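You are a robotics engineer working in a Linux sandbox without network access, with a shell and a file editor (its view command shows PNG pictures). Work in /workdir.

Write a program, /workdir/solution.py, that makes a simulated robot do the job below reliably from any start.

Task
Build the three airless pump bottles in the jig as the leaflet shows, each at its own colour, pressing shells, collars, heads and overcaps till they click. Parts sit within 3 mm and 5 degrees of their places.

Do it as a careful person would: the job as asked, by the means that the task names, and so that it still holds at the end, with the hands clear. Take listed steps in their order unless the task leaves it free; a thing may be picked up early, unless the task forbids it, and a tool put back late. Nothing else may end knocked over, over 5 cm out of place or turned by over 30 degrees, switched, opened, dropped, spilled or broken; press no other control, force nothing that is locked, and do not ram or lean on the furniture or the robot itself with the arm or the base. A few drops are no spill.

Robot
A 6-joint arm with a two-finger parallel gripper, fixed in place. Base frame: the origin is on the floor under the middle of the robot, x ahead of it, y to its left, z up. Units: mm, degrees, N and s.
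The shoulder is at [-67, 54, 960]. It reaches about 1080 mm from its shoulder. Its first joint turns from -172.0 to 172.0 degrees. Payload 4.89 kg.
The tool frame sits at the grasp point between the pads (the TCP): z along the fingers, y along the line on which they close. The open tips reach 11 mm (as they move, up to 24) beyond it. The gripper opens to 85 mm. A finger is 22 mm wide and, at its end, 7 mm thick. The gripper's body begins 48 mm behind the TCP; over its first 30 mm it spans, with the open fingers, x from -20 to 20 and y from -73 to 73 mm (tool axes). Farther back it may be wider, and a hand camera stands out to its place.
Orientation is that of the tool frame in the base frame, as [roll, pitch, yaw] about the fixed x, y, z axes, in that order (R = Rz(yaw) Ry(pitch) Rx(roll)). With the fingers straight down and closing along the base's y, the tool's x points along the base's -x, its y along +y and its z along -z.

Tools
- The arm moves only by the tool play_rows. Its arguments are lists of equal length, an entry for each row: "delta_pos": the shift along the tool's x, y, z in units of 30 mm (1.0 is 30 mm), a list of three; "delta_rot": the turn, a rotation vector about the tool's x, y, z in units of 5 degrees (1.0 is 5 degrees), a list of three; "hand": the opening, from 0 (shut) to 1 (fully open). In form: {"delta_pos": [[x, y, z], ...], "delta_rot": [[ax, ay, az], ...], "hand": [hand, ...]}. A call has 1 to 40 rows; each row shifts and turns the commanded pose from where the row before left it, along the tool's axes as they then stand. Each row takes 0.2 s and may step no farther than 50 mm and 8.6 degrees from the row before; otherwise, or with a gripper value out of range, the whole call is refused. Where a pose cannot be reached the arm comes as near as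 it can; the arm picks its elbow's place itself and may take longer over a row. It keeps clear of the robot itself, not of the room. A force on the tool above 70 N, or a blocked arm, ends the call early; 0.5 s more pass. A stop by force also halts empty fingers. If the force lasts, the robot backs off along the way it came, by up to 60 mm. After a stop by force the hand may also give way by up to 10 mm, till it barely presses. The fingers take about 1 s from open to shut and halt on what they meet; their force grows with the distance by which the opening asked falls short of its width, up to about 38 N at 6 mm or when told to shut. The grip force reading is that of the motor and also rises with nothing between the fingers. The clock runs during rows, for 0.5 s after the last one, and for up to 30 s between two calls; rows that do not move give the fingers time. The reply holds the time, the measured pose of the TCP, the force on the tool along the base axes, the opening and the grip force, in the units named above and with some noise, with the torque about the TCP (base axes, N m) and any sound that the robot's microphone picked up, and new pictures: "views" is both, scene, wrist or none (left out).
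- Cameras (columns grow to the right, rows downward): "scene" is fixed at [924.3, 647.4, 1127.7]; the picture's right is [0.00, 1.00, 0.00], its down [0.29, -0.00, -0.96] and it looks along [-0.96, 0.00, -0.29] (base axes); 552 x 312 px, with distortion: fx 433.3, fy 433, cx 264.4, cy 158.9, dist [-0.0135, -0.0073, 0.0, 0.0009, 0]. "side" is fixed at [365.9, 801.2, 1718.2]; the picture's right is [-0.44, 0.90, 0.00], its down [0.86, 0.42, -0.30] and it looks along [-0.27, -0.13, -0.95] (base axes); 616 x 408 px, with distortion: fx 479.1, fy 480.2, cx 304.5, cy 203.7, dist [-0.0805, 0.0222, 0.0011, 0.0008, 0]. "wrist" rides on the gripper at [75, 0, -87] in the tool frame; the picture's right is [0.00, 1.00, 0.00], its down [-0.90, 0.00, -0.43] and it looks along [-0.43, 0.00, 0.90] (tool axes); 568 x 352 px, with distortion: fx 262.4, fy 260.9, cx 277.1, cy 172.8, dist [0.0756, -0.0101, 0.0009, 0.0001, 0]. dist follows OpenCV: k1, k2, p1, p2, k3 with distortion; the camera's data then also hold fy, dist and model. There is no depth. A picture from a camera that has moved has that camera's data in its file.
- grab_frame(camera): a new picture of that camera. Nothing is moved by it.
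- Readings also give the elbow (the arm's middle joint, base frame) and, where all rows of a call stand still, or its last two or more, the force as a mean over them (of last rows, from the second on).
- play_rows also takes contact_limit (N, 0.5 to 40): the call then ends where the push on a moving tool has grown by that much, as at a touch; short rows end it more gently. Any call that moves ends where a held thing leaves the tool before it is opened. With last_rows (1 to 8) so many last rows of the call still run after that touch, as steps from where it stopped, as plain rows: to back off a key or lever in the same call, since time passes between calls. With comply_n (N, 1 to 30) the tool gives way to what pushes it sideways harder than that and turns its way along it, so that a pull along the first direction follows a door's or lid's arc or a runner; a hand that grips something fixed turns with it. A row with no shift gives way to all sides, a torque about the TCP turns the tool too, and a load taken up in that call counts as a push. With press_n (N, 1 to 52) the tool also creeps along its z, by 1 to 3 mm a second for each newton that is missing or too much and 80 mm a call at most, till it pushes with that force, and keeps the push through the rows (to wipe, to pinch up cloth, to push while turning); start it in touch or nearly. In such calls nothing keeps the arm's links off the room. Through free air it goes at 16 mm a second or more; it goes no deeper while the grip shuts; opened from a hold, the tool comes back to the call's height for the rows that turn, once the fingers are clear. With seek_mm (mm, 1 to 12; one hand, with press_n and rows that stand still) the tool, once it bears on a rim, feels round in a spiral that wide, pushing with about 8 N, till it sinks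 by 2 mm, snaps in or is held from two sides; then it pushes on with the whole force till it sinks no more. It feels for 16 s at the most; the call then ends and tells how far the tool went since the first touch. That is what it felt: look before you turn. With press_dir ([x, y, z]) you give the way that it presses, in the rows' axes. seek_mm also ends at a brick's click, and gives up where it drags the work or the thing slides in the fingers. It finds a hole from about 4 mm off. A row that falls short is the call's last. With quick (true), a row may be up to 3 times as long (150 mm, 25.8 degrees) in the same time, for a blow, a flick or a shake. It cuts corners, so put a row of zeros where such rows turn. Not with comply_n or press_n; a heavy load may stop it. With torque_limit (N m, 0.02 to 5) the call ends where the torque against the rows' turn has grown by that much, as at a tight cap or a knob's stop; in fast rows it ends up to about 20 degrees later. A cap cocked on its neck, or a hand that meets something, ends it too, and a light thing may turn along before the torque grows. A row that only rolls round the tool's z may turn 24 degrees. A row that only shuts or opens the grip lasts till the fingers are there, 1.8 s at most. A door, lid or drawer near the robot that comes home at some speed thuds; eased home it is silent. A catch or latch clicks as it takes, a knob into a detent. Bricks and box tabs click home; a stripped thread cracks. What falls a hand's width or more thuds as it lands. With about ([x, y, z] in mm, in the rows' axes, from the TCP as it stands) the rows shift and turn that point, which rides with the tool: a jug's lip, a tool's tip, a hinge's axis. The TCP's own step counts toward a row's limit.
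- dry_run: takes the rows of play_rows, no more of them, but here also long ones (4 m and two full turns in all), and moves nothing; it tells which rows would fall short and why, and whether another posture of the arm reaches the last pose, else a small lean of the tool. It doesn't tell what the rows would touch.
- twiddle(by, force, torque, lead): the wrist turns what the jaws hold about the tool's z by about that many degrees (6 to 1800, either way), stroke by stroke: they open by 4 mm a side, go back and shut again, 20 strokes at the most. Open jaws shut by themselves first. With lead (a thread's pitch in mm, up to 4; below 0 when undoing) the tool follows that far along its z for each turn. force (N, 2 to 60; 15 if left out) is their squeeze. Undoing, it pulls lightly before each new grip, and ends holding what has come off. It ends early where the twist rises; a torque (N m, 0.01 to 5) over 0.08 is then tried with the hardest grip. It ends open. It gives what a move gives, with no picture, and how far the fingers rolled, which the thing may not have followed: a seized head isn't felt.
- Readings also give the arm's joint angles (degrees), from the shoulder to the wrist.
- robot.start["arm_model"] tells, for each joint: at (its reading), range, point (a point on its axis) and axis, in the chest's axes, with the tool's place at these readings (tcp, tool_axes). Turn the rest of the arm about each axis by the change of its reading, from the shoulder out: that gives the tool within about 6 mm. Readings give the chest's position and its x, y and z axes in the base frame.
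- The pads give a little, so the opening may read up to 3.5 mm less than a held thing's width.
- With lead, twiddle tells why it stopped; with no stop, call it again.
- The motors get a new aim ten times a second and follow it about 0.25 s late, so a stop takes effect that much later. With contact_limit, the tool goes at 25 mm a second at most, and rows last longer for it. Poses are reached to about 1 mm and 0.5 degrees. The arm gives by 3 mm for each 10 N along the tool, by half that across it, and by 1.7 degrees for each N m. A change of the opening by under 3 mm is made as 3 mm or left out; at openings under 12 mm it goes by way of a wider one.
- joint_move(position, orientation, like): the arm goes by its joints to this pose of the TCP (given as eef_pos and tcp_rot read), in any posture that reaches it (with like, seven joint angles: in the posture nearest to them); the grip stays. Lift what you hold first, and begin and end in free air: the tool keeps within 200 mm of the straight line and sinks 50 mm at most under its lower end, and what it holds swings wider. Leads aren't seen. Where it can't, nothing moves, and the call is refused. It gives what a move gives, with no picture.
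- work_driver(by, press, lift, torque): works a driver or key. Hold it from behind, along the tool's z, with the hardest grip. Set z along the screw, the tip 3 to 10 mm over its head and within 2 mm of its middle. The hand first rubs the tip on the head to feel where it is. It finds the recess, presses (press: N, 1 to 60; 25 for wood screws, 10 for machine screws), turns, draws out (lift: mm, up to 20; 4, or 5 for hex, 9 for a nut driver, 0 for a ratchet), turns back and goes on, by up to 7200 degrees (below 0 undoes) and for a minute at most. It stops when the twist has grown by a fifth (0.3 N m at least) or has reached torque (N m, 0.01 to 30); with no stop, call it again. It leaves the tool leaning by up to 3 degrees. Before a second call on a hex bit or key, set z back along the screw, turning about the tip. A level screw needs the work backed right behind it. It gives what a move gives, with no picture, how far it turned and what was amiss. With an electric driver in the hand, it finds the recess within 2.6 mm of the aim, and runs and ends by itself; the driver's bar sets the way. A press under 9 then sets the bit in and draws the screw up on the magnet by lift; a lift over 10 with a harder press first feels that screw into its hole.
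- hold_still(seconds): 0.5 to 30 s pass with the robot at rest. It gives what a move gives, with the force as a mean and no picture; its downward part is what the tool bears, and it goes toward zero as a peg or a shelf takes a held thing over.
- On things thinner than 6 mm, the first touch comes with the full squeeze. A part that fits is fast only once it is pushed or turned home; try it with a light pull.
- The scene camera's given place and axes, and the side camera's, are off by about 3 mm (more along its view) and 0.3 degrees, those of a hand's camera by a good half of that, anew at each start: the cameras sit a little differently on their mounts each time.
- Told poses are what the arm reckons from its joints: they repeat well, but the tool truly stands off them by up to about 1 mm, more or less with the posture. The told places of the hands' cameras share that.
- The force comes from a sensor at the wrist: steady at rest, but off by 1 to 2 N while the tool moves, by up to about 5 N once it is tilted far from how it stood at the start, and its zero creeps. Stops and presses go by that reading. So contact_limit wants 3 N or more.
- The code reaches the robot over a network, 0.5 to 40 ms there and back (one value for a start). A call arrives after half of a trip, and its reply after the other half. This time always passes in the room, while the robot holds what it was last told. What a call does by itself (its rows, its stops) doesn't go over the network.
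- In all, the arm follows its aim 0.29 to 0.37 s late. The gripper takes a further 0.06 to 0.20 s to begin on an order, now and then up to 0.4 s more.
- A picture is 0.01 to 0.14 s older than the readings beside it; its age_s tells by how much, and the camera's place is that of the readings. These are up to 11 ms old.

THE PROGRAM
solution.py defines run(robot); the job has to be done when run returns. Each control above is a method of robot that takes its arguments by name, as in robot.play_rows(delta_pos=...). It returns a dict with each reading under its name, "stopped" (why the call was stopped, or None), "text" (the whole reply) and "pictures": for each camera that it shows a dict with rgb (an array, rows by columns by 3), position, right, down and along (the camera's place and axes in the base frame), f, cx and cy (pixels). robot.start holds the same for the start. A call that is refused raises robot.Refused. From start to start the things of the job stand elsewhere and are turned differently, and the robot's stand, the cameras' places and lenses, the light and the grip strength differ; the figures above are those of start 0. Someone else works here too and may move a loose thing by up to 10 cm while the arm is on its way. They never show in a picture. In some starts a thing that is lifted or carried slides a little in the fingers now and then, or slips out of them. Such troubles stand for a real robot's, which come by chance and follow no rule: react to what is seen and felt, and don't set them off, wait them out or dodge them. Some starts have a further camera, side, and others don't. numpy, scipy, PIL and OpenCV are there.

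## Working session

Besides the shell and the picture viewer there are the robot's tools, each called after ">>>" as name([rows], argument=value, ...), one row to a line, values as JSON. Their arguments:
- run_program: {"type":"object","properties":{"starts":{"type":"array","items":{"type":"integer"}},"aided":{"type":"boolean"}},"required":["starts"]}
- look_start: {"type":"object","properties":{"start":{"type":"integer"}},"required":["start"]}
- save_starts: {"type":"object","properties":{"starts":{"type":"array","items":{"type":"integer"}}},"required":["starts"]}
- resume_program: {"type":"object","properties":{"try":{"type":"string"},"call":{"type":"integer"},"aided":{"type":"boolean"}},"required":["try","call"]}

Start 0 reads:
time: 0.0
eef_pos: [161.3, 575.6, 1085.9]
tcp_rot: [-180.0, -0.1, 180.0]
ft_force: [0.0, 0.0, 0.0]
ft_torque: [0.0, 0.0, 0.0]
width: 85.1
grasp_force: 0.1
joint angles: [66.7, 10.9, 0.0, 86.3, 97.1, 89.9, 66.7]
elbow: [84.9, 76.8, 1376.9]
chest position: [0.1, -0.2, 959.9]
chest axes: [[1.0, 0.0002, 0.0], [-0.0002, 1.0, 0.0], [0.0, 0.0, 1.0]]
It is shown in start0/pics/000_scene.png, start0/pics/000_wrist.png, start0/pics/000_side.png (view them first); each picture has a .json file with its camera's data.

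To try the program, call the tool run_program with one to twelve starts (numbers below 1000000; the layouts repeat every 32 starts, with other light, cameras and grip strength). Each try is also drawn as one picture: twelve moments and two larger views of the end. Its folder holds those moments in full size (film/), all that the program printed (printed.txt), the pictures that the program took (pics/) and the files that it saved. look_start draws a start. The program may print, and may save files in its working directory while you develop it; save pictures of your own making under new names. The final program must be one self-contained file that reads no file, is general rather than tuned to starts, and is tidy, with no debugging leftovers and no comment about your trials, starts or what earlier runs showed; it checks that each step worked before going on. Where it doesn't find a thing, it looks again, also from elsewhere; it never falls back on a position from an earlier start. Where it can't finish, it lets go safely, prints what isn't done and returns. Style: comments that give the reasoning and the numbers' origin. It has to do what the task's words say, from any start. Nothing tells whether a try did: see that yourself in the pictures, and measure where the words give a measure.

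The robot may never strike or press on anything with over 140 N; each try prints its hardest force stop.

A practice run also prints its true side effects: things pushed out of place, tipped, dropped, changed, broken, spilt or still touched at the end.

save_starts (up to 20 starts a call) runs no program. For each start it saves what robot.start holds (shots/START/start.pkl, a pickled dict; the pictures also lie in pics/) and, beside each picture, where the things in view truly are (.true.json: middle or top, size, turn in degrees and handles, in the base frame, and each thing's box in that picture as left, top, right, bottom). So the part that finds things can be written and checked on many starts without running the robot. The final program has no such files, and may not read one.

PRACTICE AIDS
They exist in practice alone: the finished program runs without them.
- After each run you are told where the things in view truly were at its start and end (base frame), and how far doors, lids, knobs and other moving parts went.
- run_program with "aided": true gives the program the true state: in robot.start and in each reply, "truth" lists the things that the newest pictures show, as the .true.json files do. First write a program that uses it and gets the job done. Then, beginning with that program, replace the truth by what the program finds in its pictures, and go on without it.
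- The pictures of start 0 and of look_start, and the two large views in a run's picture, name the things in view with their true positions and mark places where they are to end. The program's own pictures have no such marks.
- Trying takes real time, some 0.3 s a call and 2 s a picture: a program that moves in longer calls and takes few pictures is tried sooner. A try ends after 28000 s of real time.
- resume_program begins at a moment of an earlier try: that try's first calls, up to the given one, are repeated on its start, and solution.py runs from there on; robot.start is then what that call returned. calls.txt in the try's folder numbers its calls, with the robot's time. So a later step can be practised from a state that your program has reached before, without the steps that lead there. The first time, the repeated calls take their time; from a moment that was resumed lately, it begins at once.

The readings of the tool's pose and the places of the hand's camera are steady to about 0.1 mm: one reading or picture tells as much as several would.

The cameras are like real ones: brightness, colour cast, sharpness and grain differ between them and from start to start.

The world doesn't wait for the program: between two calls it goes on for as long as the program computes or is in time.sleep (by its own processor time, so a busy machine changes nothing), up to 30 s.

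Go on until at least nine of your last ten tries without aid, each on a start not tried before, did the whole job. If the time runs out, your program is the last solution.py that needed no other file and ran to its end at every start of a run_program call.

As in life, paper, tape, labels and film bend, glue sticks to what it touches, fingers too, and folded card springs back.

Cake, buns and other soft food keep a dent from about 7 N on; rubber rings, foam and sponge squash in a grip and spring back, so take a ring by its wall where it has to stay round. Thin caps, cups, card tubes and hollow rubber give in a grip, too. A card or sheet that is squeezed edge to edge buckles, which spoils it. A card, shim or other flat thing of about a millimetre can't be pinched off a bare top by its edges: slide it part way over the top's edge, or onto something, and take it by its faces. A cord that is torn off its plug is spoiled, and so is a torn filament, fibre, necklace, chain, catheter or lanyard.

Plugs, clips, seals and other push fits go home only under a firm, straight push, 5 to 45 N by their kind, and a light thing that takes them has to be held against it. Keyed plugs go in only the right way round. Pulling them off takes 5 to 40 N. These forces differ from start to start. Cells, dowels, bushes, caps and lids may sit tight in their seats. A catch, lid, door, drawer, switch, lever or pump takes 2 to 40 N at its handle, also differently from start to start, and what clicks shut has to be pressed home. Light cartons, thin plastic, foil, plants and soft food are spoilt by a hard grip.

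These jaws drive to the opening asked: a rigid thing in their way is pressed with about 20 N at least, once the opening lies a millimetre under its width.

```bash
cd /workdir; ls -laR . | head -50; cat start0/pics/*.json; nproc; free -g; python3 -c "import cv2, scipy, numpy; print(cv2.__version__, scipy.__version__, numpy.__version__)"
```

```text
.:
total 16
drwxr-xr-x  4 agent agent 4096 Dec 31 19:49 .
drwxr-xr-x 22 root  root  4096 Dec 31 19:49 ..
drwxr-xr-x  2 agent agent 4096 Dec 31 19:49 pics
drwxr-xr-x  3 agent agent 4096 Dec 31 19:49 start0

./pics:
total 8
drwxr-xr-x 2 agent agent 4096 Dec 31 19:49 .
drwxr-xr-x 4 agent agent 4096 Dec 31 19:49 ..

./start0:
total 12
drwxr-xr-x 3 agent agent 4096 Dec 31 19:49 .
drwxr-xr-x 4 agent agent 4096 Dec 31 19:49 ..
drwxr-xr-x 2 agent agent 4096 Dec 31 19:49 pics

./start0/pics:
total 852
drwxr-xr-x 2 agent agent   4096 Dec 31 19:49 .
drwxr-xr-x 3 agent agent   4096 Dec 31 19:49 ..
-rw-r--r-- 1 agent agent    268 Jan  1  1970 000_scene.json
-rw-r--r-- 1 agent agent 252413 Jan  1  1970 000_scene.png
-rw-r--r-- 1 agent agent    272 Jan  1  1970 000_side.json
-rw-r--r-- 1 agent agent 345130 Jan  1  1970 000_side.png
-rw-r--r-- 1 agent agent    272 Jan  1  1970 000_wrist.json
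-rw-r--r-- 1 agent agent 248879 Jan  1  1970 000_wrist.png
{"position": [924.3, 647.4, 1127.7], "right": [0.0039, 1.0, 0.0], "down": [0.2929, -0.0011, -0.9561], "along": [-0.9561, 0.0037, -0.2929], "f": 433.3, "cx": 264.4, "cy": 158.9, "fy": 433.0, "dist": [-0.0135, -0.0073, 0.0, 0.0009, 0], "model": "radial", "age_s": 0.034}{"position": [365.9, 801.2, 1718.2], "right": [-0.4417, 0.8972, 0.0], "down": [0.8559, 0.4214, -0.2998], "along": [-0.269, -0.1324, -0.954], "f": 479.1, "cx": 304.5, "cy": 203.7, "fy": 480.2, "dist": [-0.0805, 0.0222, 0.0011, 0.0008, 0], "model": "radial", "age_s": 0.027}{"position": [86.3, 576.1, 1173.5], "right": [-0.0011, 1.0, -0.0013], "down": [0.9036, 0.0015, 0.4285], "along": [0.4284, -0.0007, -0.9036], "f": 262.4, "cx": 277.1, "cy": 172.8, "fy": 260.9, "dist": [0.0756, -0.0101, 0.0009, 0.0001, 0], "model": "radial", "age_s": 0.024}2
               total        used        free      shared  buff/cache   available
Mem:               3           0           3           0           0           3
Swap:              0           0           0
4.12.0 1.16.1 2.3.5
```

View /workdir/start0/pics/000_scene.png

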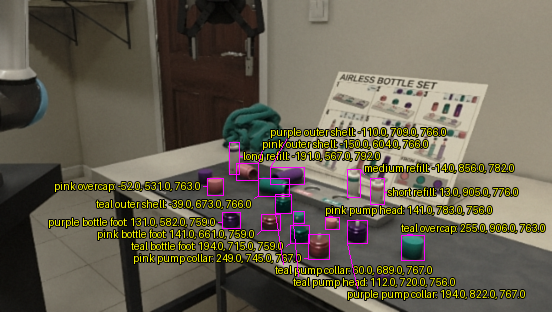

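View /workdir/start0/pics/000_wrist.png

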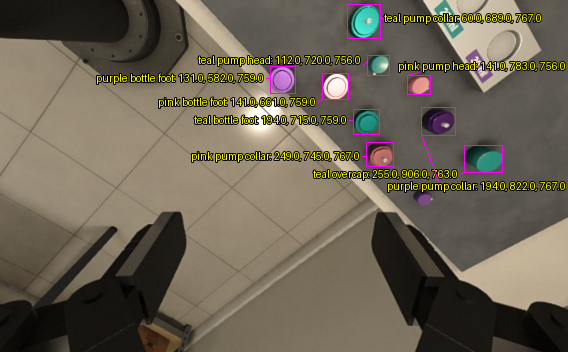

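View /workdir/start0/pics/000_side.png

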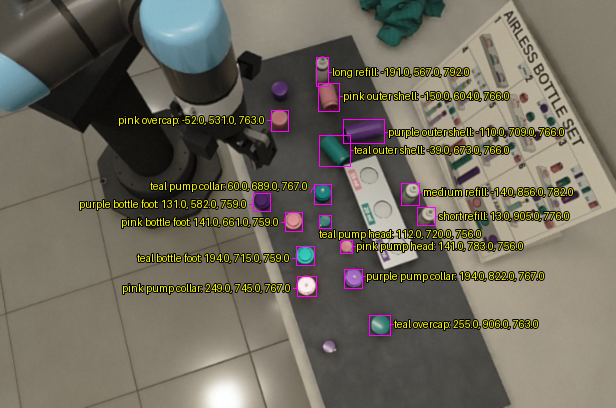

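>>> save_starts(starts=[0,1,2,3,4,5,6,7,8,9,10,11,12,13,14,15])

```text
shots/0: start.pkl, pics/000_scene.true.json, pics/000_wrist.true.json, pics/000_side.true.json
shots/1: start.pkl, pics/000_scene.true.json, pics/000_wrist.true.json, pics/000_side.true.json
shots/2: start.pkl, pics/000_scene.true.json, pics/000_wrist.true.json, pics/000_side.true.json
shots/3: start.pkl, pics/000_scene.true.json, pics/000_wrist.true.json, pics/000_side.true.json
shots/4: start.pkl, pics/000_scene.true.json, pics/000_wrist.true.json, pics/000_side.true.json
shots/5: start.pkl, pics/000_scene.true.json, pics/000_wrist.true.json, pics/000_side.true.json
shots/6: start.pkl, pics/000_scene.true.json, pics/000_wrist.true.json, pics/000_side.true.json
shots/7: start.pkl, pics/000_scene.true.json, pics/000_wrist.true.json, pics/000_side.true.json
shots/8: start.pkl, pics/000_scene.true.json, pics/000_wrist.true.json, pics/000_side.true.json
shots/9: start.pkl, pics/000_scene.true.json, pics/000_wrist.true.json, pics/000_side.true.json
shots/10: start.pkl, pics/000_scene.true.json, pics/000_wrist.true.json, pics/000_side.true.json
shots/11: start.pkl, pics/000_scene.true.json, pics/000_wrist.true.json, pics/000_side.true.json
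shots/12: start.pkl, pics/000_scene.true.json, pics/000_wrist.true.json, pics/000_side.true.json
shots/13: start.pkl, pics/000_scene.true.json, pics/000_wrist.true.json, pics/000_side.true.json
shots/14: start.pkl, pics/000_scene.true.json, pics/000_wrist.true.json, pics/000_side.true.json
shots/15: start.pkl, pics/000_scene.true.json, pics/000_wrist.true.json, pics/000_side.true.json
```

>>> save_starts(starts=[16,17,18,19])

```text
shots/16: start.pkl, pics/000_scene.true.json, pics/000_wrist.true.json, pics/000_side.true.json
shots/17: start.pkl, pics/000_scene.true.json, pics/000_wrist.true.json, pics/000_side.true.json
shots/18: start.pkl, pics/000_scene.true.json, pics/000_wrist.true.json, pics/000_side.true.json
shots/19: start.pkl, pics/000_scene.true.json, pics/000_wrist.true.json, pics/000_side.true.json
```

```bash
cd /workdir; ls shots/0/pics; for c in scene wrist side; do cat shots/0/pics/000_$c.true.json; echo; echo; done; python3 -c "
import pickle
d=pickle.load(open('shots/0/start.pkl','rb'))
for k,v in d.items():
    if k!='pictures': print(k,':',v)
for k,v in d['pictures'].items(): print(k,{a:(b if a!='rgb' else b.shape) for a,b in v.items()})
"
```

```text
000_scene.json
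000_scene.png
000_scene.true.json
000_side.json
000_side.png
000_side.true.json
000_wrist.json
000_wrist.png
000_wrist.true.json
{"time_s": 0.0, "things": [{"name": "pink bottle foot", "centre": [141.0, 661.0, 759.0], "size": [36.0, 36.0, 22.0], "yaw": 45.0, "tilt": 0, "foot_top_z": [748.0, 770.0], "box": [261, 214, 280, 230]}, {"name": "short refill", "centre": [13.0, 905.0, 776.0], "size": [27.0, 27.0, 56.0], "yaw": -28.0, "tilt": 0, "foot_top_z": [748.0, 804.0], "box": [370, 178, 384, 204]}, {"name": "teal bottle foot", "centre": [194.0, 715.0, 759.0], "size": [36.0, 36.0, 22.0], "yaw": 45.0, "tilt": 0, "foot_top_z": [748.0, 770.0], "box": [290, 225, 309, 243]}, {"name": "medium refill", "centre": [-14.0, 856.0, 782.0], "size": [27.0, 27.0, 68.0], "yaw": -10.0, "tilt": 0, "foot_top_z": [748.0, 816.0], "box": [347, 169, 360, 197]}, {"name": "purple bottle foot", "centre": [131.0, 582.0, 759.0], "size": [36.0, 36.0, 22.0], "yaw": 14.0, "tilt": 0, "foot_top_z": [748.0, 770.0], "box": [222, 212, 240, 228]}, {"name": "long refill", "centre": [-191.0, 567.0, 792.0], "size": [27.0, 27.0, 88.0], "yaw": -139.0, "tilt": 0, "foot_top_z": [748.0, 836.0], "box": [229, 142, 239, 174]}, {"name": "pink outer shell", "centre": [-150.0, 604.0, 766.0], "size": [36.0, 36.0, 52.0], "yaw": 99.0, "tilt": 90, "foot_top_z": [748.0, 784.0], "box": [236, 163, 258, 180]}, {"name": "pink pump collar", "centre": [249.0, 745.0, 767.0], "size": [36.0, 36.0, 38.0], "yaw": -136.0, "tilt": 0, "foot_top_z": [748.0, 786.0], "box": [308, 234, 329, 259]}, {"name": "pink pump head", "centre": [141.0, 783.0, 756.0], "size": [24.0, 24.0, 16.0], "yaw": 161.0, "tilt": 0, "foot_top_z": [748.0, 764.0], "box": [325, 217, 339, 229]}, {"name": "pink overcap", "centre": [-52.0, 531.0, 763.0], "size": [36.0, 36.0, 31.0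], "yaw": -98.0, "tilt": 0, "foot_top_z": [748.0, 779.0], "box": [207, 178, 223, 195]}, {"name": "teal outer shell", "centre": [-39.0, 673.0, 766.0], "size": [36.0, 36.0, 64.0], "yaw": 132.0, "tilt": 90, "foot_top_z": [748.0, 784.0], "box": [258, 178, 289, 196]}, {"name": "teal pump collar", "centre": [60.0, 689.0, 767.0], "size": [36.0, 36.0, 38.0], "yaw": -9.0, "tilt": 0, "foot_top_z": [748.0, 786.0], "box": [275, 194, 291, 213]}, {"name": "teal pump head", "centre": [112.0, 720.0, 756.0], "size": [24.0, 24.0, 16.0], "yaw": 71.0, "tilt": 0, "foot_top_z": [748.0, 764.0], "box": [293, 211, 304, 223]}, {"name": "teal overcap", "centre": [255.0, 906.0, 763.0], "size": [36.0, 36.0, 31.0], "yaw": 172.0, "tilt": 0, "foot_top_z": [748.0, 779.0], "box": [401, 235, 424, 260]}, {"name": "purple outer shell", "centre": [-110.0, 709.0, 766.0], "size": [36.0, 36.0, 84.0], "yaw": 49.0, "tilt": 90, "foot_top_z": [748.0, 784.0], "box": [270, 167, 304, 184]}, {"name": "purple pump collar", "centre": [194.0, 822.0, 767.0], "size": [36.0, 36.0, 38.0], "yaw": 45.0, "tilt": 0, "foot_top_z": [748.0, 786.0], "box": [347, 220, 367, 243]}]}

{"time_s": 0.0, "things": [{"name": "pink bottle foot", "centre": [141.0, 661.0, 759.0], "size": [36.0, 36.0, 22.0], "yaw": 45.0, "tilt": 0, "foot_top_z": [748.0, 770.0], "box": [322, 73, 348, 99]}, {"name": "short refill", "centre": [13.0, 905.0, 776.0], "size": [27.0, 27.0, 56.0], "yaw": -28.0, "tilt": 0, "foot_top_z": [748.0, 804.0]}, {"name": "teal bottle foot", "centre": [194.0, 715.0, 759.0], "size": [36.0, 36.0, 22.0], "yaw": 45.0, "tilt": 0, "foot_top_z": [748.0, 770.0], "box": [353, 109, 379, 134]}, {"name": "medium refill", "centre": [-14.0, 856.0, 782.0], "size": [27.0, 27.0, 68.0], "yaw": -10.0, "tilt": 0, "foot_top_z": [748.0, 816.0]}, {"name":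 "purple bottle foot", "centre": [131.0, 582.0, 759.0], "size": [36.0, 36.0, 22.0], "yaw": 14.0, "tilt": 0, "foot_top_z": [748.0, 770.0], "box": [270, 66, 295, 93]}, {"name": "long refill", "centre": [-191.0, 567.0, 792.0], "size": [27.0, 27.0, 88.0], "yaw": -139.0, "tilt": 0, "foot_top_z": [748.0, 836.0]}, {"name": "pink outer shell", "centre": [-150.0, 604.0, 766.0], "size": [36.0, 36.0, 52.0], "yaw": 99.0, "tilt": 90, "foot_top_z": [748.0, 784.0]}, {"name": "pink pump collar", "centre": [249.0, 745.0, 767.0], "size": [36.0, 36.0, 38.0], "yaw": -136.0, "tilt": 0, "foot_top_z": [748.0, 786.0], "box": [366, 142, 393, 166]}, {"name": "pink pump head", "centre": [141.0, 783.0, 756.0], "size": [24.0, 24.0, 16.0], "yaw": 161.0, "tilt": 0, "foot_top_z": [748.0, 764.0], "box": [407, 75, 430, 94]}, {"name": "pink overcap", "centre": [-52.0, 531.0, 763.0], "size": [36.0, 36.0, 31.0], "yaw": -98.0, "tilt": 0, "foot_top_z": [748.0, 779.0]}, {"name": "teal outer shell", "centre": [-39.0, 673.0, 766.0], "size": [36.0, 36.0, 64.0], "yaw": 132.0, "tilt": 90, "foot_top_z": [748.0, 784.0]}, {"name": "teal pump collar", "centre": [60.0, 689.0, 767.0], "size": [36.0, 36.0, 38.0], "yaw": -9.0, "tilt": 0, "foot_top_z": [748.0, 786.0], "box": [347, 4, 380, 38]}, {"name": "teal pump head", "centre": [112.0, 720.0, 756.0], "size": [24.0, 24.0, 16.0], "yaw": 71.0, "tilt": 0, "foot_top_z": [748.0, 764.0], "box": [367, 55, 389, 75]}, {"name": "teal overcap", "centre": [255.0, 906.0, 763.0], "size": [36.0, 36.0, 31.0], "yaw": 172.0, "tilt": 0, "foot_top_z": [748.0, 779.0], "box": [464, 145, 502, 172]}, {"name": "purple outer shell", "centre": [-110.0, 709.0, 766.0], "size": [36.0, 36.0, 84.0], "yaw": 49.0, "tilt": 90, "foot_top_z": [748.0, 784.0]}, {"name": "purple pump collar", "centre": [194.0,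 822.0, 767.0], "size": [36.0, 36.0, 38.0], "yaw": 45.0, "tilt": 0, "foot_top_z": [748.0, 786.0], "box": [421, 107, 455, 135]}]}

{"time_s": 0.0, "things": [{"name": "pink bottle foot", "centre": [141.0, 661.0, 759.0], "size": [36.0, 36.0, 22.0], "yaw": 45.0, "tilt": 0, "foot_top_z": [748.0, 770.0], "box": [285, 212, 302, 231]}, {"name": "short refill", "centre": [13.0, 905.0, 776.0], "size": [27.0, 27.0, 56.0], "yaw": -28.0, "tilt": 0, "foot_top_z": [748.0, 804.0], "box": [417, 207, 435, 225]}, {"name": "teal bottle foot", "centre": [194.0, 715.0, 759.0], "size": [36.0, 36.0, 22.0], "yaw": 45.0, "tilt": 0, "foot_top_z": [748.0, 770.0], "box": [296, 246, 314, 265]}, {"name": "medium refill", "centre": [-14.0, 856.0, 782.0], "size": [27.0, 27.0, 68.0], "yaw": -10.0, "tilt": 0, "foot_top_z": [748.0, 816.0], "box": [401, 183, 419, 205]}, {"name": "purple bottle foot", "centre": [131.0, 582.0, 759.0], "size": [36.0, 36.0, 22.0], "yaw": 14.0, "tilt": 0, "foot_top_z": [748.0, 770.0], "box": [253, 193, 270, 211]}, {"name": "long refill", "centre": [-191.0, 567.0, 792.0], "size": [27.0, 27.0, 88.0], "yaw": -139.0, "tilt": 0, "foot_top_z": [748.0, 836.0], "box": [316, 57, 328, 86]}, {"name": "pink outer shell", "centre": [-150.0, 604.0, 766.0], "size": [36.0, 36.0, 52.0], "yaw": 99.0, "tilt": 90, "foot_top_z": [748.0, 784.0], "box": [318, 83, 339, 111]}, {"name": "pink pump collar", "centre": [249.0, 745.0, 767.0], "size": [36.0, 36.0, 38.0], "yaw": -136.0, "tilt": 0, "foot_top_z": [748.0, 786.0], "box": [297, 276, 316, 296]}, {"name": "pink pump head", "centre": [141.0, 783.0, 756.0], "size": [24.0, 24.0, 16.0], "yaw": 161.0, "tilt": 0, "foot_top_z": [748.0, 764.0], "box": [340, 240, 352, 253]}, {"name": "pink overcap", "centre": [-52.0, 531.0, 763.0], "size": [36.0, 36.0, 31.0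], "yaw": -98.0, "tilt": 0, "foot_top_z": [748.0, 779.0], "box": [271, 110, 288, 131]}, {"name": "teal outer shell", "centre": [-39.0, 673.0, 766.0], "size": [36.0, 36.0, 64.0], "yaw": 132.0, "tilt": 90, "foot_top_z": [748.0, 784.0], "box": [319, 135, 350, 166]}, {"name": "teal pump collar", "centre": [60.0, 689.0, 767.0], "size": [36.0, 36.0, 38.0], "yaw": -9.0, "tilt": 0, "foot_top_z": [748.0, 786.0], "box": [314, 184, 331, 204]}, {"name": "teal pump head", "centre": [112.0, 720.0, 756.0], "size": [24.0, 24.0, 16.0], "yaw": 71.0, "tilt": 0, "foot_top_z": [748.0, 764.0], "box": [319, 215, 331, 228]}, {"name": "teal overcap", "centre": [255.0, 906.0, 763.0], "size": [36.0, 36.0, 31.0], "yaw": 172.0, "tilt": 0, "foot_top_z": [748.0, 779.0], "box": [369, 315, 390, 335]}, {"name": "purple outer shell", "centre": [-110.0, 709.0, 766.0], "size": [36.0, 36.0, 84.0], "yaw": 49.0, "tilt": 90, "foot_top_z": [748.0, 784.0], "box": [343, 119, 384, 143]}, {"name": "purple pump collar", "centre": [194.0, 822.0, 767.0], "size": [36.0, 36.0, 38.0], "yaw": 45.0, "tilt": 0, "foot_top_z": [748.0, 786.0], "box": [344, 269, 362, 288]}]}

stopped : None
text : time: 0.0
eef_pos: [161.3, 575.6, 1085.9]
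tcp_rot: [-180.0, -0.1, 180.0]
ft_force: [0.0, 0.0, 0.0]
ft_torque: [0.0, 0.0, 0.0]
width: 85.1
grasp_force: 0.1
joint angles: [66.7, 10.9, 0.0, 86.3, 97.1, 89.9, 66.7]
elbow: [84.9, 76.8, 1376.9]
chest position: [0.1, -0.2, 959.9]
chest axes: [[1.0, 0.0002, 0.0], [-0.0002, 1.0, 0.0], [0.0, 0.0, 1.0]]
time : 0.0
eef_pos : [161.3, 575.6, 1085.9]
tcp_rot : [-180.0, -0.1, 180.0]
ft_force : [0.0, 0.0, 0.0]
ft_torque : [0.0, 0.0, 0.0]
width : 85.1
grasp_force : 0.1
joint angles : [66.7, 10.9, 0.0, 86.3, 97.1, 89.9, 66.7]
elbow : [84.9, 76.8, 1376.9]
chest position : [0.1, -0.2, 959.9]
chest axes : [[1.0, 0.0002, 0.0], [-0.0002, 1.0, 0.0], [0.0, 0.0, 1.0]]
arm_model : {'at': [66.72, 10.89, 0.0, 86.33, 97.15, 89.95, 66.73], 'range': [[-170.0, 170.0], [-95.0, 112.0], [0.0, 0.0], [2.0, 164.0], [-66.0, 273.0], [-170.0, 170.0], [-175.0, 175.0]], 'point': [[60.0, 0.0, 0.0], [-66.8, 54.5, 0.0], [-66.8, 54.5, 0.0], [85.3, 76.5, 417.3], [239.0, 433.8, 368.1], [122.3, 483.9, 368.1], [161.7, 575.7, 267.9]], 'axis': [[0.0, 0.0, 1.0], [-0.9186, 0.3952, 0.0], [0.0, 0.0, 0.0], [-0.9186, 0.3952, 0.0], [0.9186, -0.3952, 0.0], [-0.3952, -0.9186, 0.0013], [-0.0014, -0.0008, -1.0]], 'slides': [False, False, False, False, False, False, False], 'tcp': [161.5, 575.6, 125.9], 'tool_axes': [[-1.0, 0.0001, 0.0014], [0.0001, 1.0, -0.0008], [-0.0014, -0.0008, -1.0]]}
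scene {'position': array([ 924.3,  647.4, 1127.7]), 'right': array([0.0039, 1.    , 0.    ]), 'down': array([ 0.2929, -0.0011, -0.9561]), 'along': array([-0.9561,  0.0037, -0.2929]), 'f': 433.3, 'cx': 264.4, 'cy': 158.9, 'fy': 433.0, 'dist': array([-0.0135, -0.0073,  0.    ,  0.0009,  0.    ]), 'model': 'radial', 'age_s': 0.034, 'rgb': (312, 552, 3)}
wrist {'position': array([  86.3,  576.1, 1173.5]), 'right': array([-0.0011,  1.    , -0.0013]), 'down': array([0.9036, 0.0015, 0.4285]), 'along': array([ 4.284e-01, -7.000e-04, -9.036e-01]), 'f': 262.4, 'cx': 277.1, 'cy': 172.8, 'fy': 260.9, 'dist': array([ 0.0756, -0.0101,  0.0009,  0.0001,  0.    ]), 'model': 'radial', 'age_s': 0.024, 'rgb': (352, 568, 3)}
side {'position': array([ 365.9,  801.2, 1718.2]), 'right': array([-0.4417,  0.8972,  0.    ]), 'down': array([ 0.8559,  0.4214, -0.2998]), 'along': array([-0.269 , -0.1324, -0.954 ]), 'f': 479.1, 'cx': 304.5, 'cy': 203.7, 'fy': 480.2, 'dist': array([-0.0805,  0.0222,  0.0011,  0.0008,  0.    ]), 'model': 'radial', 'age_s': 0.027, 'rgb': (408, 616, 3)}
```

```bash
cd /workdir; mkdir -p v; python3 -c "
import cv2
a=cv2.imread('shots/0/pics/000_scene.png'); cv2.imwrite('v/a.png',cv2.resize(a[60:290,190:510],None,fx=4.5,fy=4.5,interpolation=cv2.INTER_CUBIC))
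a=cv2.imread('shots/0/pics/000_side.png'); cv2.imwrite('v/b.png',cv2.resize(a[0:380,230:616],None,fx=3,fy=3,interpolation=cv2.INTER_CUBIC))
"
python3 - <<'E'
import json,glob
for s in range(20):
    T={}
    for f in glob.glob(f'/workdir/shots/{s}/pics/*.true.json'):
        for t in json.load(open(f))['things']: T[t['name']]=t
    print(s,len(T),sorted(set(n.split()[0] for n in T)), [ (n,t['size'][0],t['size'][2],t['tilt']) for n,t in T.items() if 'shell' in n], min(t['foot_top_z'][0] for t in T.values()))
E
```

```text
0 16 ['long', 'medium', 'pink', 'purple', 'short', 'teal'] [('pink outer shell', 36.0, 52.0, 90), ('teal outer shell', 36.0, 64.0, 90), ('purple outer shell', 36.0, 84.0, 90)] 748.0
1 16 ['long', 'medium', 'pink', 'purple', 'short', 'teal'] [('pink outer shell', 36.0, 52.0, 90), ('teal outer shell', 36.0, 64.0, 90), ('purple outer shell', 36.0, 84.0, 90)] 748.0
2 16 ['long', 'medium', 'pink', 'purple', 'short', 'teal'] [('pink outer shell', 36.0, 52.0, 90), ('teal outer shell', 36.0, 64.0, 0), ('purple outer shell', 36.0, 84.0, 90)] 736.0
3 16 ['long', 'medium', 'pink', 'purple', 'short', 'teal'] [('pink outer shell', 36.0, 52.0, 90), ('teal outer shell', 36.0, 64.0, 0), ('purple outer shell', 36.0, 84.0, 90)] 748.0
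4 16 ['long', 'medium', 'pink', 'purple', 'short', 'teal'] [('pink outer shell', 36.0, 52.0, 90), ('teal outer shell', 36.0, 64.0, 90), ('purple outer shell', 36.0, 84.0, 90)] 748.0
5 16 ['long', 'medium', 'pink', 'purple', 'short', 'teal'] [('pink outer shell', 36.0, 52.0, 90), ('teal outer shell', 36.0, 64.0, 90), ('purple outer shell', 36.0, 84.0, 91)] 743.0
6 16 ['long', 'medium', 'pink', 'purple', 'short', 'teal'] [('pink outer shell', 36.0, 52.0, 90), ('teal outer shell', 36.0, 64.0, 90), ('purple outer shell', 36.0, 84.0, 90)] 748.0
7 16 ['long', 'medium', 'pink', 'purple', 'short', 'teal'] [('pink outer shell', 36.0, 52.0, 90), ('teal outer shell', 36.0, 64.0, 90), ('purple outer shell', 36.0, 84.0, 90)] 744.0
8 16 ['long', 'medium', 'pink', 'purple', 'short', 'teal'] [('pink outer shell', 36.0, 52.0, 90), ('teal outer shell', 36.0, 64.0, 0), ('purple outer shell', 36.0, 84.0, 90)] 748.0
9 16 ['long', 'medium', 'pink', 'purple', 'short', 'teal'] [('pink outer shell', 36.0, 52.0, 90), ('teal outer shell', 36.0, 64.0, 90), ('purple outer shell', 36.0, 84.0, 90)] 748.0
10 16 ['long', 'medium', 'pink', 'purple', 'short', 'teal'] [('pink outer shell', 36.0, 52.0, 90), ('teal outer shell', 36.0, 64.0, 0), ('purple outer shell', 36.0, 84.0, 0)] 748.0
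11 16 ['long', 'medium', 'pink', 'purple', 'short', 'teal'] [('pink outer shell', 36.0, 52.0, 90), ('teal outer shell', 36.0, 64.0, 90), ('purple outer shell', 36.0, 84.0, 0)] 735.0
12 16 ['long', 'medium', 'pink', 'purple', 'short', 'teal'] [('pink outer shell', 36.0, 52.0, 90), ('teal outer shell', 36.0, 64.0, 90), ('purple outer shell', 36.0, 84.0, 90)] 748.0
13 16 ['long', 'medium', 'pink', 'purple', 'short', 'teal'] [('pink outer shell', 36.0, 52.0, 0), ('teal outer shell', 36.0, 64.0, 90), ('purple outer shell', 36.0, 84.0, 90)] 748.0
14 16 ['long', 'medium', 'pink', 'purple', 'short', 'teal'] [('pink outer shell', 36.0, 52.0, 90), ('teal outer shell', 36.0, 64.0, 90), ('purple outer shell', 36.0, 84.0, 0)] 748.0
15 16 ['long', 'medium', 'pink', 'purple', 'short', 'teal'] [('pink outer shell', 36.0, 52.0, 90), ('teal outer shell', 36.0, 64.0, 90), ('purple outer shell', 36.0, 84.0, 90)] 748.0
16 16 ['long', 'medium', 'pink', 'purple', 'short', 'teal'] [('pink outer shell', 36.0, 52.0, 90), ('teal outer shell', 36.0, 64.0, 0), ('purple outer shell', 36.0, 84.0, 90)] 737.0
17 16 ['long', 'medium', 'pink', 'purple', 'short', 'teal'] [('pink outer shell', 36.0, 52.0, 90), ('teal outer shell', 36.0, 64.0, 0), ('purple outer shell', 36.0, 84.0, 90)] 748.0
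18 16 ['long', 'medium', 'pink', 'purple', 'short', 'teal'] [('pink outer shell', 36.0, 52.0, 90), ('teal outer shell', 36.0, 64.0, 90), ('purple outer shell', 36.0, 84.0, 90)] 748.0
19 16 ['long', 'medium', 'pink', 'purple', 'short', 'teal'] [('pink outer shell', 36.0, 52.0, 90), ('teal outer shell', 36.0, 64.0, 0), ('purple outer shell', 36.0, 84.0, 90)] 748.0
```

View /workdir/v/a.png

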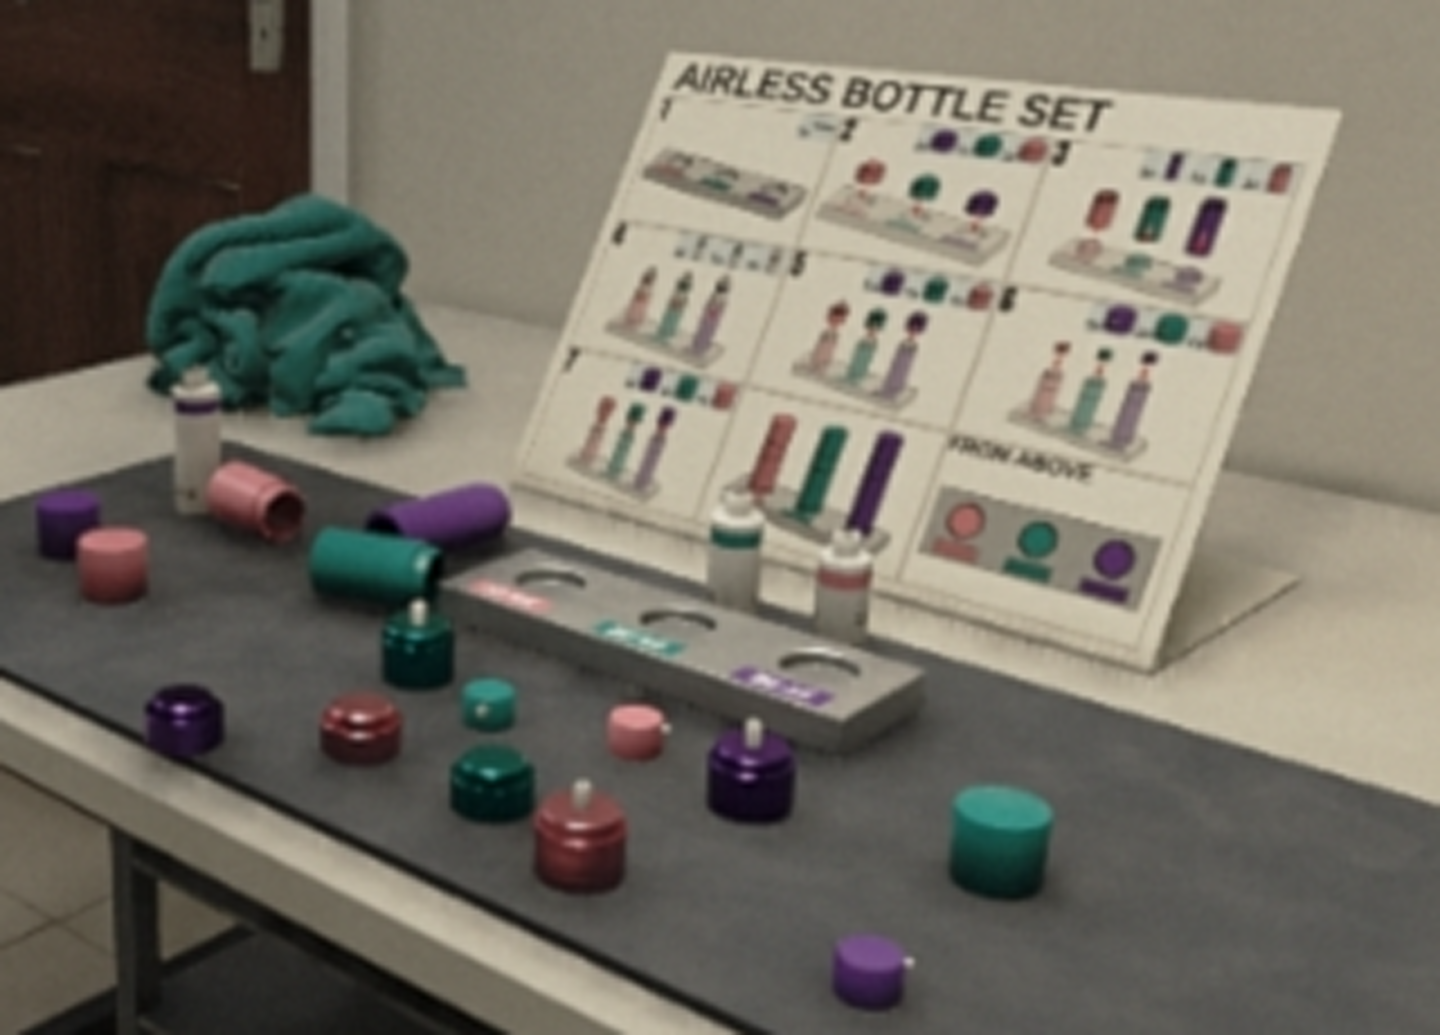

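View /workdir/v/b.png

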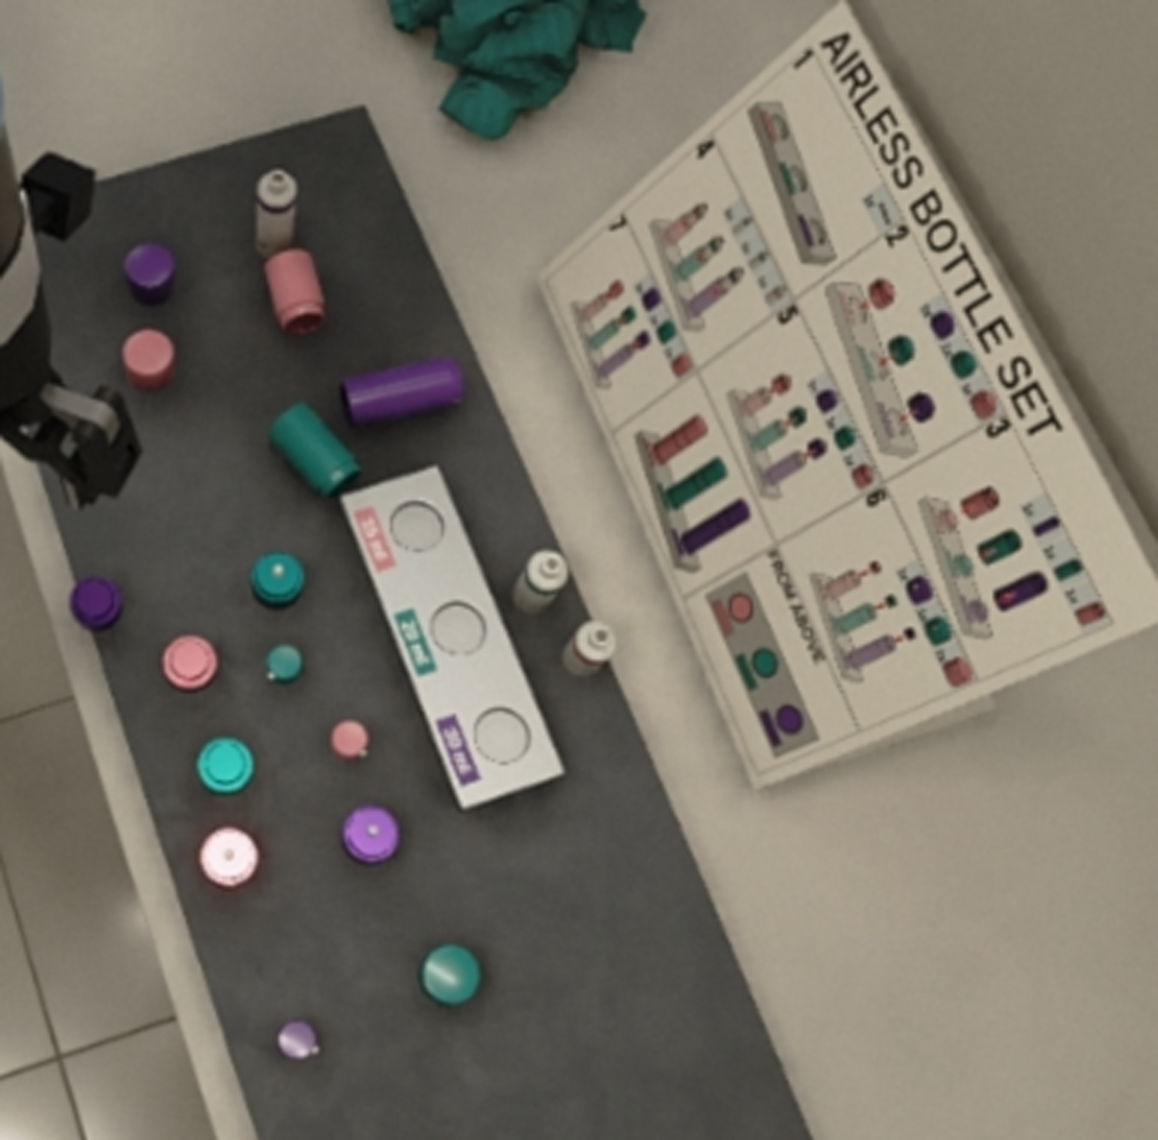

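>>> save_starts(starts=[20,21])

```text
shots/20: start.pkl, pics/000_scene.true.json, pics/000_wrist.true.json, pics/000_side.true.json
shots/21: start.pkl, pics/000_scene.true.json, pics/000_wrist.true.json, pics/000_side.true.json
```

```bash
cd /workdir; python3 - <<'E'
import cv2,numpy as np,pickle,json,glob
for cam in ['scene','side','wrist']:
    ims=[]
    for s in range(12):
        a=cv2.imread(f'shots/{s}/pics/000_{cam}.png')
        b=np.zeros((420,640,3),np.uint8)
        if a is not None:
            h,w=min(420,a.shape[0]),min(640,a.shape[1]); b[:h,:w]=a[:h,:w]
        cv2.putText(b,str(s),(5,25),0,1,(0,255,255),2)
        ims.append(b)
    cv2.imwrite(f'v/{cam}.png',np.vstack([np.hstack(ims[i:i+3]) for i in range(0,12,3)]))
for s in range(20):
    d=pickle.load(open(f'shots/{s}/start.pkl','rb'))
    print(s,d['eef_pos'],d['tcp_rot'],d['chest position'],d['joint angles'],{k:(v['rgb'].shape[:2],v['f'],v['position'].round().tolist()) for k,v in d['pictures'].items()})
E
```

```text
0 [161.3, 575.6, 1085.9] [-180.0, -0.1, 180.0] [0.1, -0.2, 959.9] [66.7, 10.9, 0.0, 86.3, 97.1, 89.9, 66.7] {'scene': ((312, 552), 433.3, [924.0, 647.0, 1128.0]), 'wrist': ((352, 568), 262.4, [86.0, 576.0, 1174.0]), 'side': ((408, 616), 479.1, [366.0, 801.0, 1718.0])}
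1 [369.7, -462.4, 1000.3] [-179.9, 0.0, 179.9] [0.1, 0.2, 960.1] [-70.1, 9.8, 0.0, 100.6, 110.5, 90.0, -70.0] {'scene': ((312, 552), 433.3, [1026.0, 387.0, 1065.0]), 'wrist': ((352, 568), 262.4, [295.0, -462.0, 1088.0]), 'side': ((408, 616), 407.2, [622.0, 20.0, 1714.0])}
2 [-132.9, 545.1, 1091.5] [179.9, 0.0, -179.9] [-0.1, 0.0, 959.9] [96.1, 9.9, 0.0, 86.8, 96.8, 90.0, 96.0] {'scene': ((312, 552), 433.3, [167.0, -212.0, 1209.0]), 'wrist': ((352, 568), 262.4, [-208.0, 545.0, 1179.0]), 'side': ((408, 616), 416.4, [362.0, 505.0, 1740.0])}
3 [-245.3, 503.6, 1067.4] [-180.0, 0.0, -179.9] [-0.0, -0.1, 960.0] [108.1, 11.9, 0.0, 87.9, 99.8, 90.0, 108.0] {'scene': ((312, 552), 433.3, [165.0, -234.0, 1299.0]), 'wrist': ((352, 568), 262.4, [-320.0, 503.0, 1155.0]), 'side': ((408, 616), 405.6, [323.0, 612.0, 1816.0])}
4 [324.3, 460.0, 1070.1] [-179.9, 0.0, -179.9] [-0.0, -0.1, 960.0] [45.5, 3.8, 0.0, 96.7, 100.5, 90.1, 45.4] {'scene': ((312, 552), 433.3, [176.0, -148.0, 1151.0]), 'wrist': ((352, 568), 262.4, [249.0, 460.0, 1158.0]), 'side': ((408, 616), 427.8, [449.0, 570.0, 1710.0])}
5 [557.3, -316.0, 1056.4] [-180.0, 0.0, 180.0] [0.0, 0.2, 959.9] [-45.6, 12.1, 0.0, 89.2, 101.4, 90.0, -45.6] {'scene': ((312, 552), 417.1, [1061.0, 555.0, 1202.0]), 'wrist': ((352, 568), 262.4, [482.0, -316.0, 1144.0]), 'side': ((408, 616), 508.7, [571.0, 166.0, 2091.0])}
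6 [196.3, 425.3, 1065.5] [180.0, 0.0, -180.0] [0.0, 0.0, 960.0] [54.8, -8.0, 0.0, 108.8, 100.8, 90.0, 54.7] {'scene': ((312, 552), 433.3, [1077.0, 29.0, 1162.0]), 'wrist': ((352, 568), 262.4, [121.0, 425.0, 1153.0]), 'side': ((408, 616), 408.2, [533.0, 372.0, 1744.0])}
7 [-237.7, 556.4, 1022.8] [-180.0, 0.0, 180.0] [-0.1, 0.0, 960.0] [105.9, 18.8, 0.0, 85.6, 104.5, 90.0, 105.9] {'scene': ((312, 552), 433.3, [929.0, 602.0, 1243.0]), 'wrist': ((352, 568), 262.4, [-313.0, 556.0, 1110.0]), 'side': ((408, 616), 471.8, [276.0, 524.0, 1792.0])}
8 [535.0, -310.6, 1051.9] [-180.0, 0.0, -180.0] [-0.1, -0.1, 959.8] [-46.9, 9.3, 0.0, 93.3, 102.6, 90.0, -46.9] {'scene': ((312, 552), 433.3, [152.0, 1008.0, 1347.0]), 'wrist': ((352, 568), 262.4, [460.0, -311.0, 1139.0]), 'side': ((408, 616), 504.1, [536.0, -82.0, 1753.0])}
9 [558.2, -50.5, 1051.8] [180.0, 0.0, -180.0] [-0.2, -0.3, 959.7] [-21.3, 0.2, 0.0, 103.3, 103.5, 90.0, -21.3] {'scene': ((312, 552), 433.3, [-356.0, 206.0, 1208.0]), 'wrist': ((352, 568), 262.4, [483.0, -50.0, 1139.0]), 'side': ((408, 616), 407.3, [275.0, 229.0, 1795.0])}
10 [402.2, 244.6, 1002.9] [180.0, 0.0, -180.0] [0.0, -0.1, 960.0] [17.0, -9.4, 0.0, 119.5, 110.0, 90.0, 16.9] {'scene': ((312, 552), 433.3, [-680.0, 341.0, 1127.0]), 'wrist': ((352, 568), 262.4, [327.0, 244.0, 1090.0]), 'side': ((408, 616), 512.7, [645.0, 853.0, 2140.0])}
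11 [183.2, -573.1, 1016.5] [-180.0, 0.0, 180.0] [0.0, -0.1, 960.0] [-91.1, 13.0, 0.0, 94.1, 107.1, 90.0, -91.1] {'scene': ((312, 552), 433.3, [353.0, 539.0, 1152.0]), 'wrist': ((352, 568), 262.4, [108.0, -573.0, 1104.0]), 'side': ((408, 616), 447.8, [309.0, -310.0, 1832.0])}
12 [-128.9, 497.5, 1035.8] [-179.9, -0.1, -179.9] [0.1, -0.1, 960.0] [96.2, 5.1, 0.0, 100.5, 105.5, 89.9, 96.1] {'scene': ((312, 552), 433.3, [956.0, 650.0, 1199.0]), 'wrist': ((352, 568), 262.4, [-204.0, 498.0, 1123.0]), 'side': ((408, 616), 431.1, [281.0, 503.0, 1770.0])}
13 [512.6, 360.9, 1042.4] [180.0, 0.0, -180.0] [0.2, 0.0, 959.8] [25.2, 11.1, 0.0, 92.5, 103.7, 90.0, 25.2] {'scene': ((312, 552), 433.3, [-280.0, 521.0, 1218.0]), 'wrist': ((352, 568), 262.4, [438.0, 360.0, 1130.0]), 'side': ((408, 616), 512.7, [977.0, 113.0, 2066.0])}
14 [459.0, 304.1, 1060.3] [-180.0, -0.1, 180.0] [-0.1, -0.0, 959.9] [21.8, 0.0, 0.0, 102.1, 102.1, 89.9, 21.8] {'scene': ((312, 552), 422.1, [-376.0, 501.0, 1105.0]), 'wrist': ((352, 568), 262.4, [384.0, 304.0, 1148.0]), 'side': ((408, 616), 398.0, [182.0, 310.0, 1690.0])}
15 [143.3, -595.5, 1070.2] [180.0, 0.0, -179.9] [-0.0, -0.1, 959.9] [-94.9, 13.5, 0.0, 85.5, 99.0, 90.0, -95.0] {'scene': ((312, 552), 433.3, [-277.0, -1106.0, 1117.0]), 'wrist': ((352, 568), 262.4, [69.0, -595.0, 1158.0]), 'side': ((408, 616), 512.7, [205.0, -577.0, 1759.0])}
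16 [552.3, 96.4, 1020.6] [-179.9, 0.1, -179.9] [0.1, 0.0, 960.1] [-4.4, 1.4, 0.0, 106.8, 108.3, 90.1, -4.5] {'scene': ((312, 552), 433.3, [-201.0, 1196.0, 1262.0]), 'wrist': ((352, 568), 262.4, [477.0, 96.0, 1108.0]), 'side': ((408, 616), 377.1, [495.0, 500.0, 1757.0])}
17 [-46.7, 559.6, 1079.4] [179.9, 0.0, 180.0] [-0.0, -0.2, 959.9] [87.2, 8.9, 0.0, 89.7, 98.6, 90.0, 87.2] {'scene': ((312, 552), 433.3, [-1000.0, 736.0, 1299.0]), 'wrist': ((352, 568), 262.4, [-122.0, 560.0, 1167.0]), 'side': ((408, 616), 478.8, [41.0, 487.0, 1776.0])}
18 [33.2, 456.4, 995.3] [-180.0, 0.0, -180.0] [-0.1, 0.1, 960.0] [76.3, -3.6, 0.0, 115.6, 112.0, 90.0, 76.3] {'scene': ((312, 552), 433.3, [979.0, 583.0, 1122.0]), 'wrist': ((352, 568), 262.4, [-42.0, 456.0, 1083.0]), 'side': ((408, 616), 480.0, [453.0, 688.0, 1724.0])}
19 [140.3, 608.2, 1034.8] [-179.9, 0.0, 180.0] [-0.2, 0.1, 960.0] [69.9, 16.1, 0.0, 87.4, 103.5, 90.1, 69.9] {'scene': ((312, 552), 433.3, [-404.0, 622.0, 1208.0]), 'wrist': ((352, 568), 262.4, [65.0, 608.0, 1122.0]), 'side': ((408, 616), 512.7, [320.0, 506.0, 1765.0])}
```

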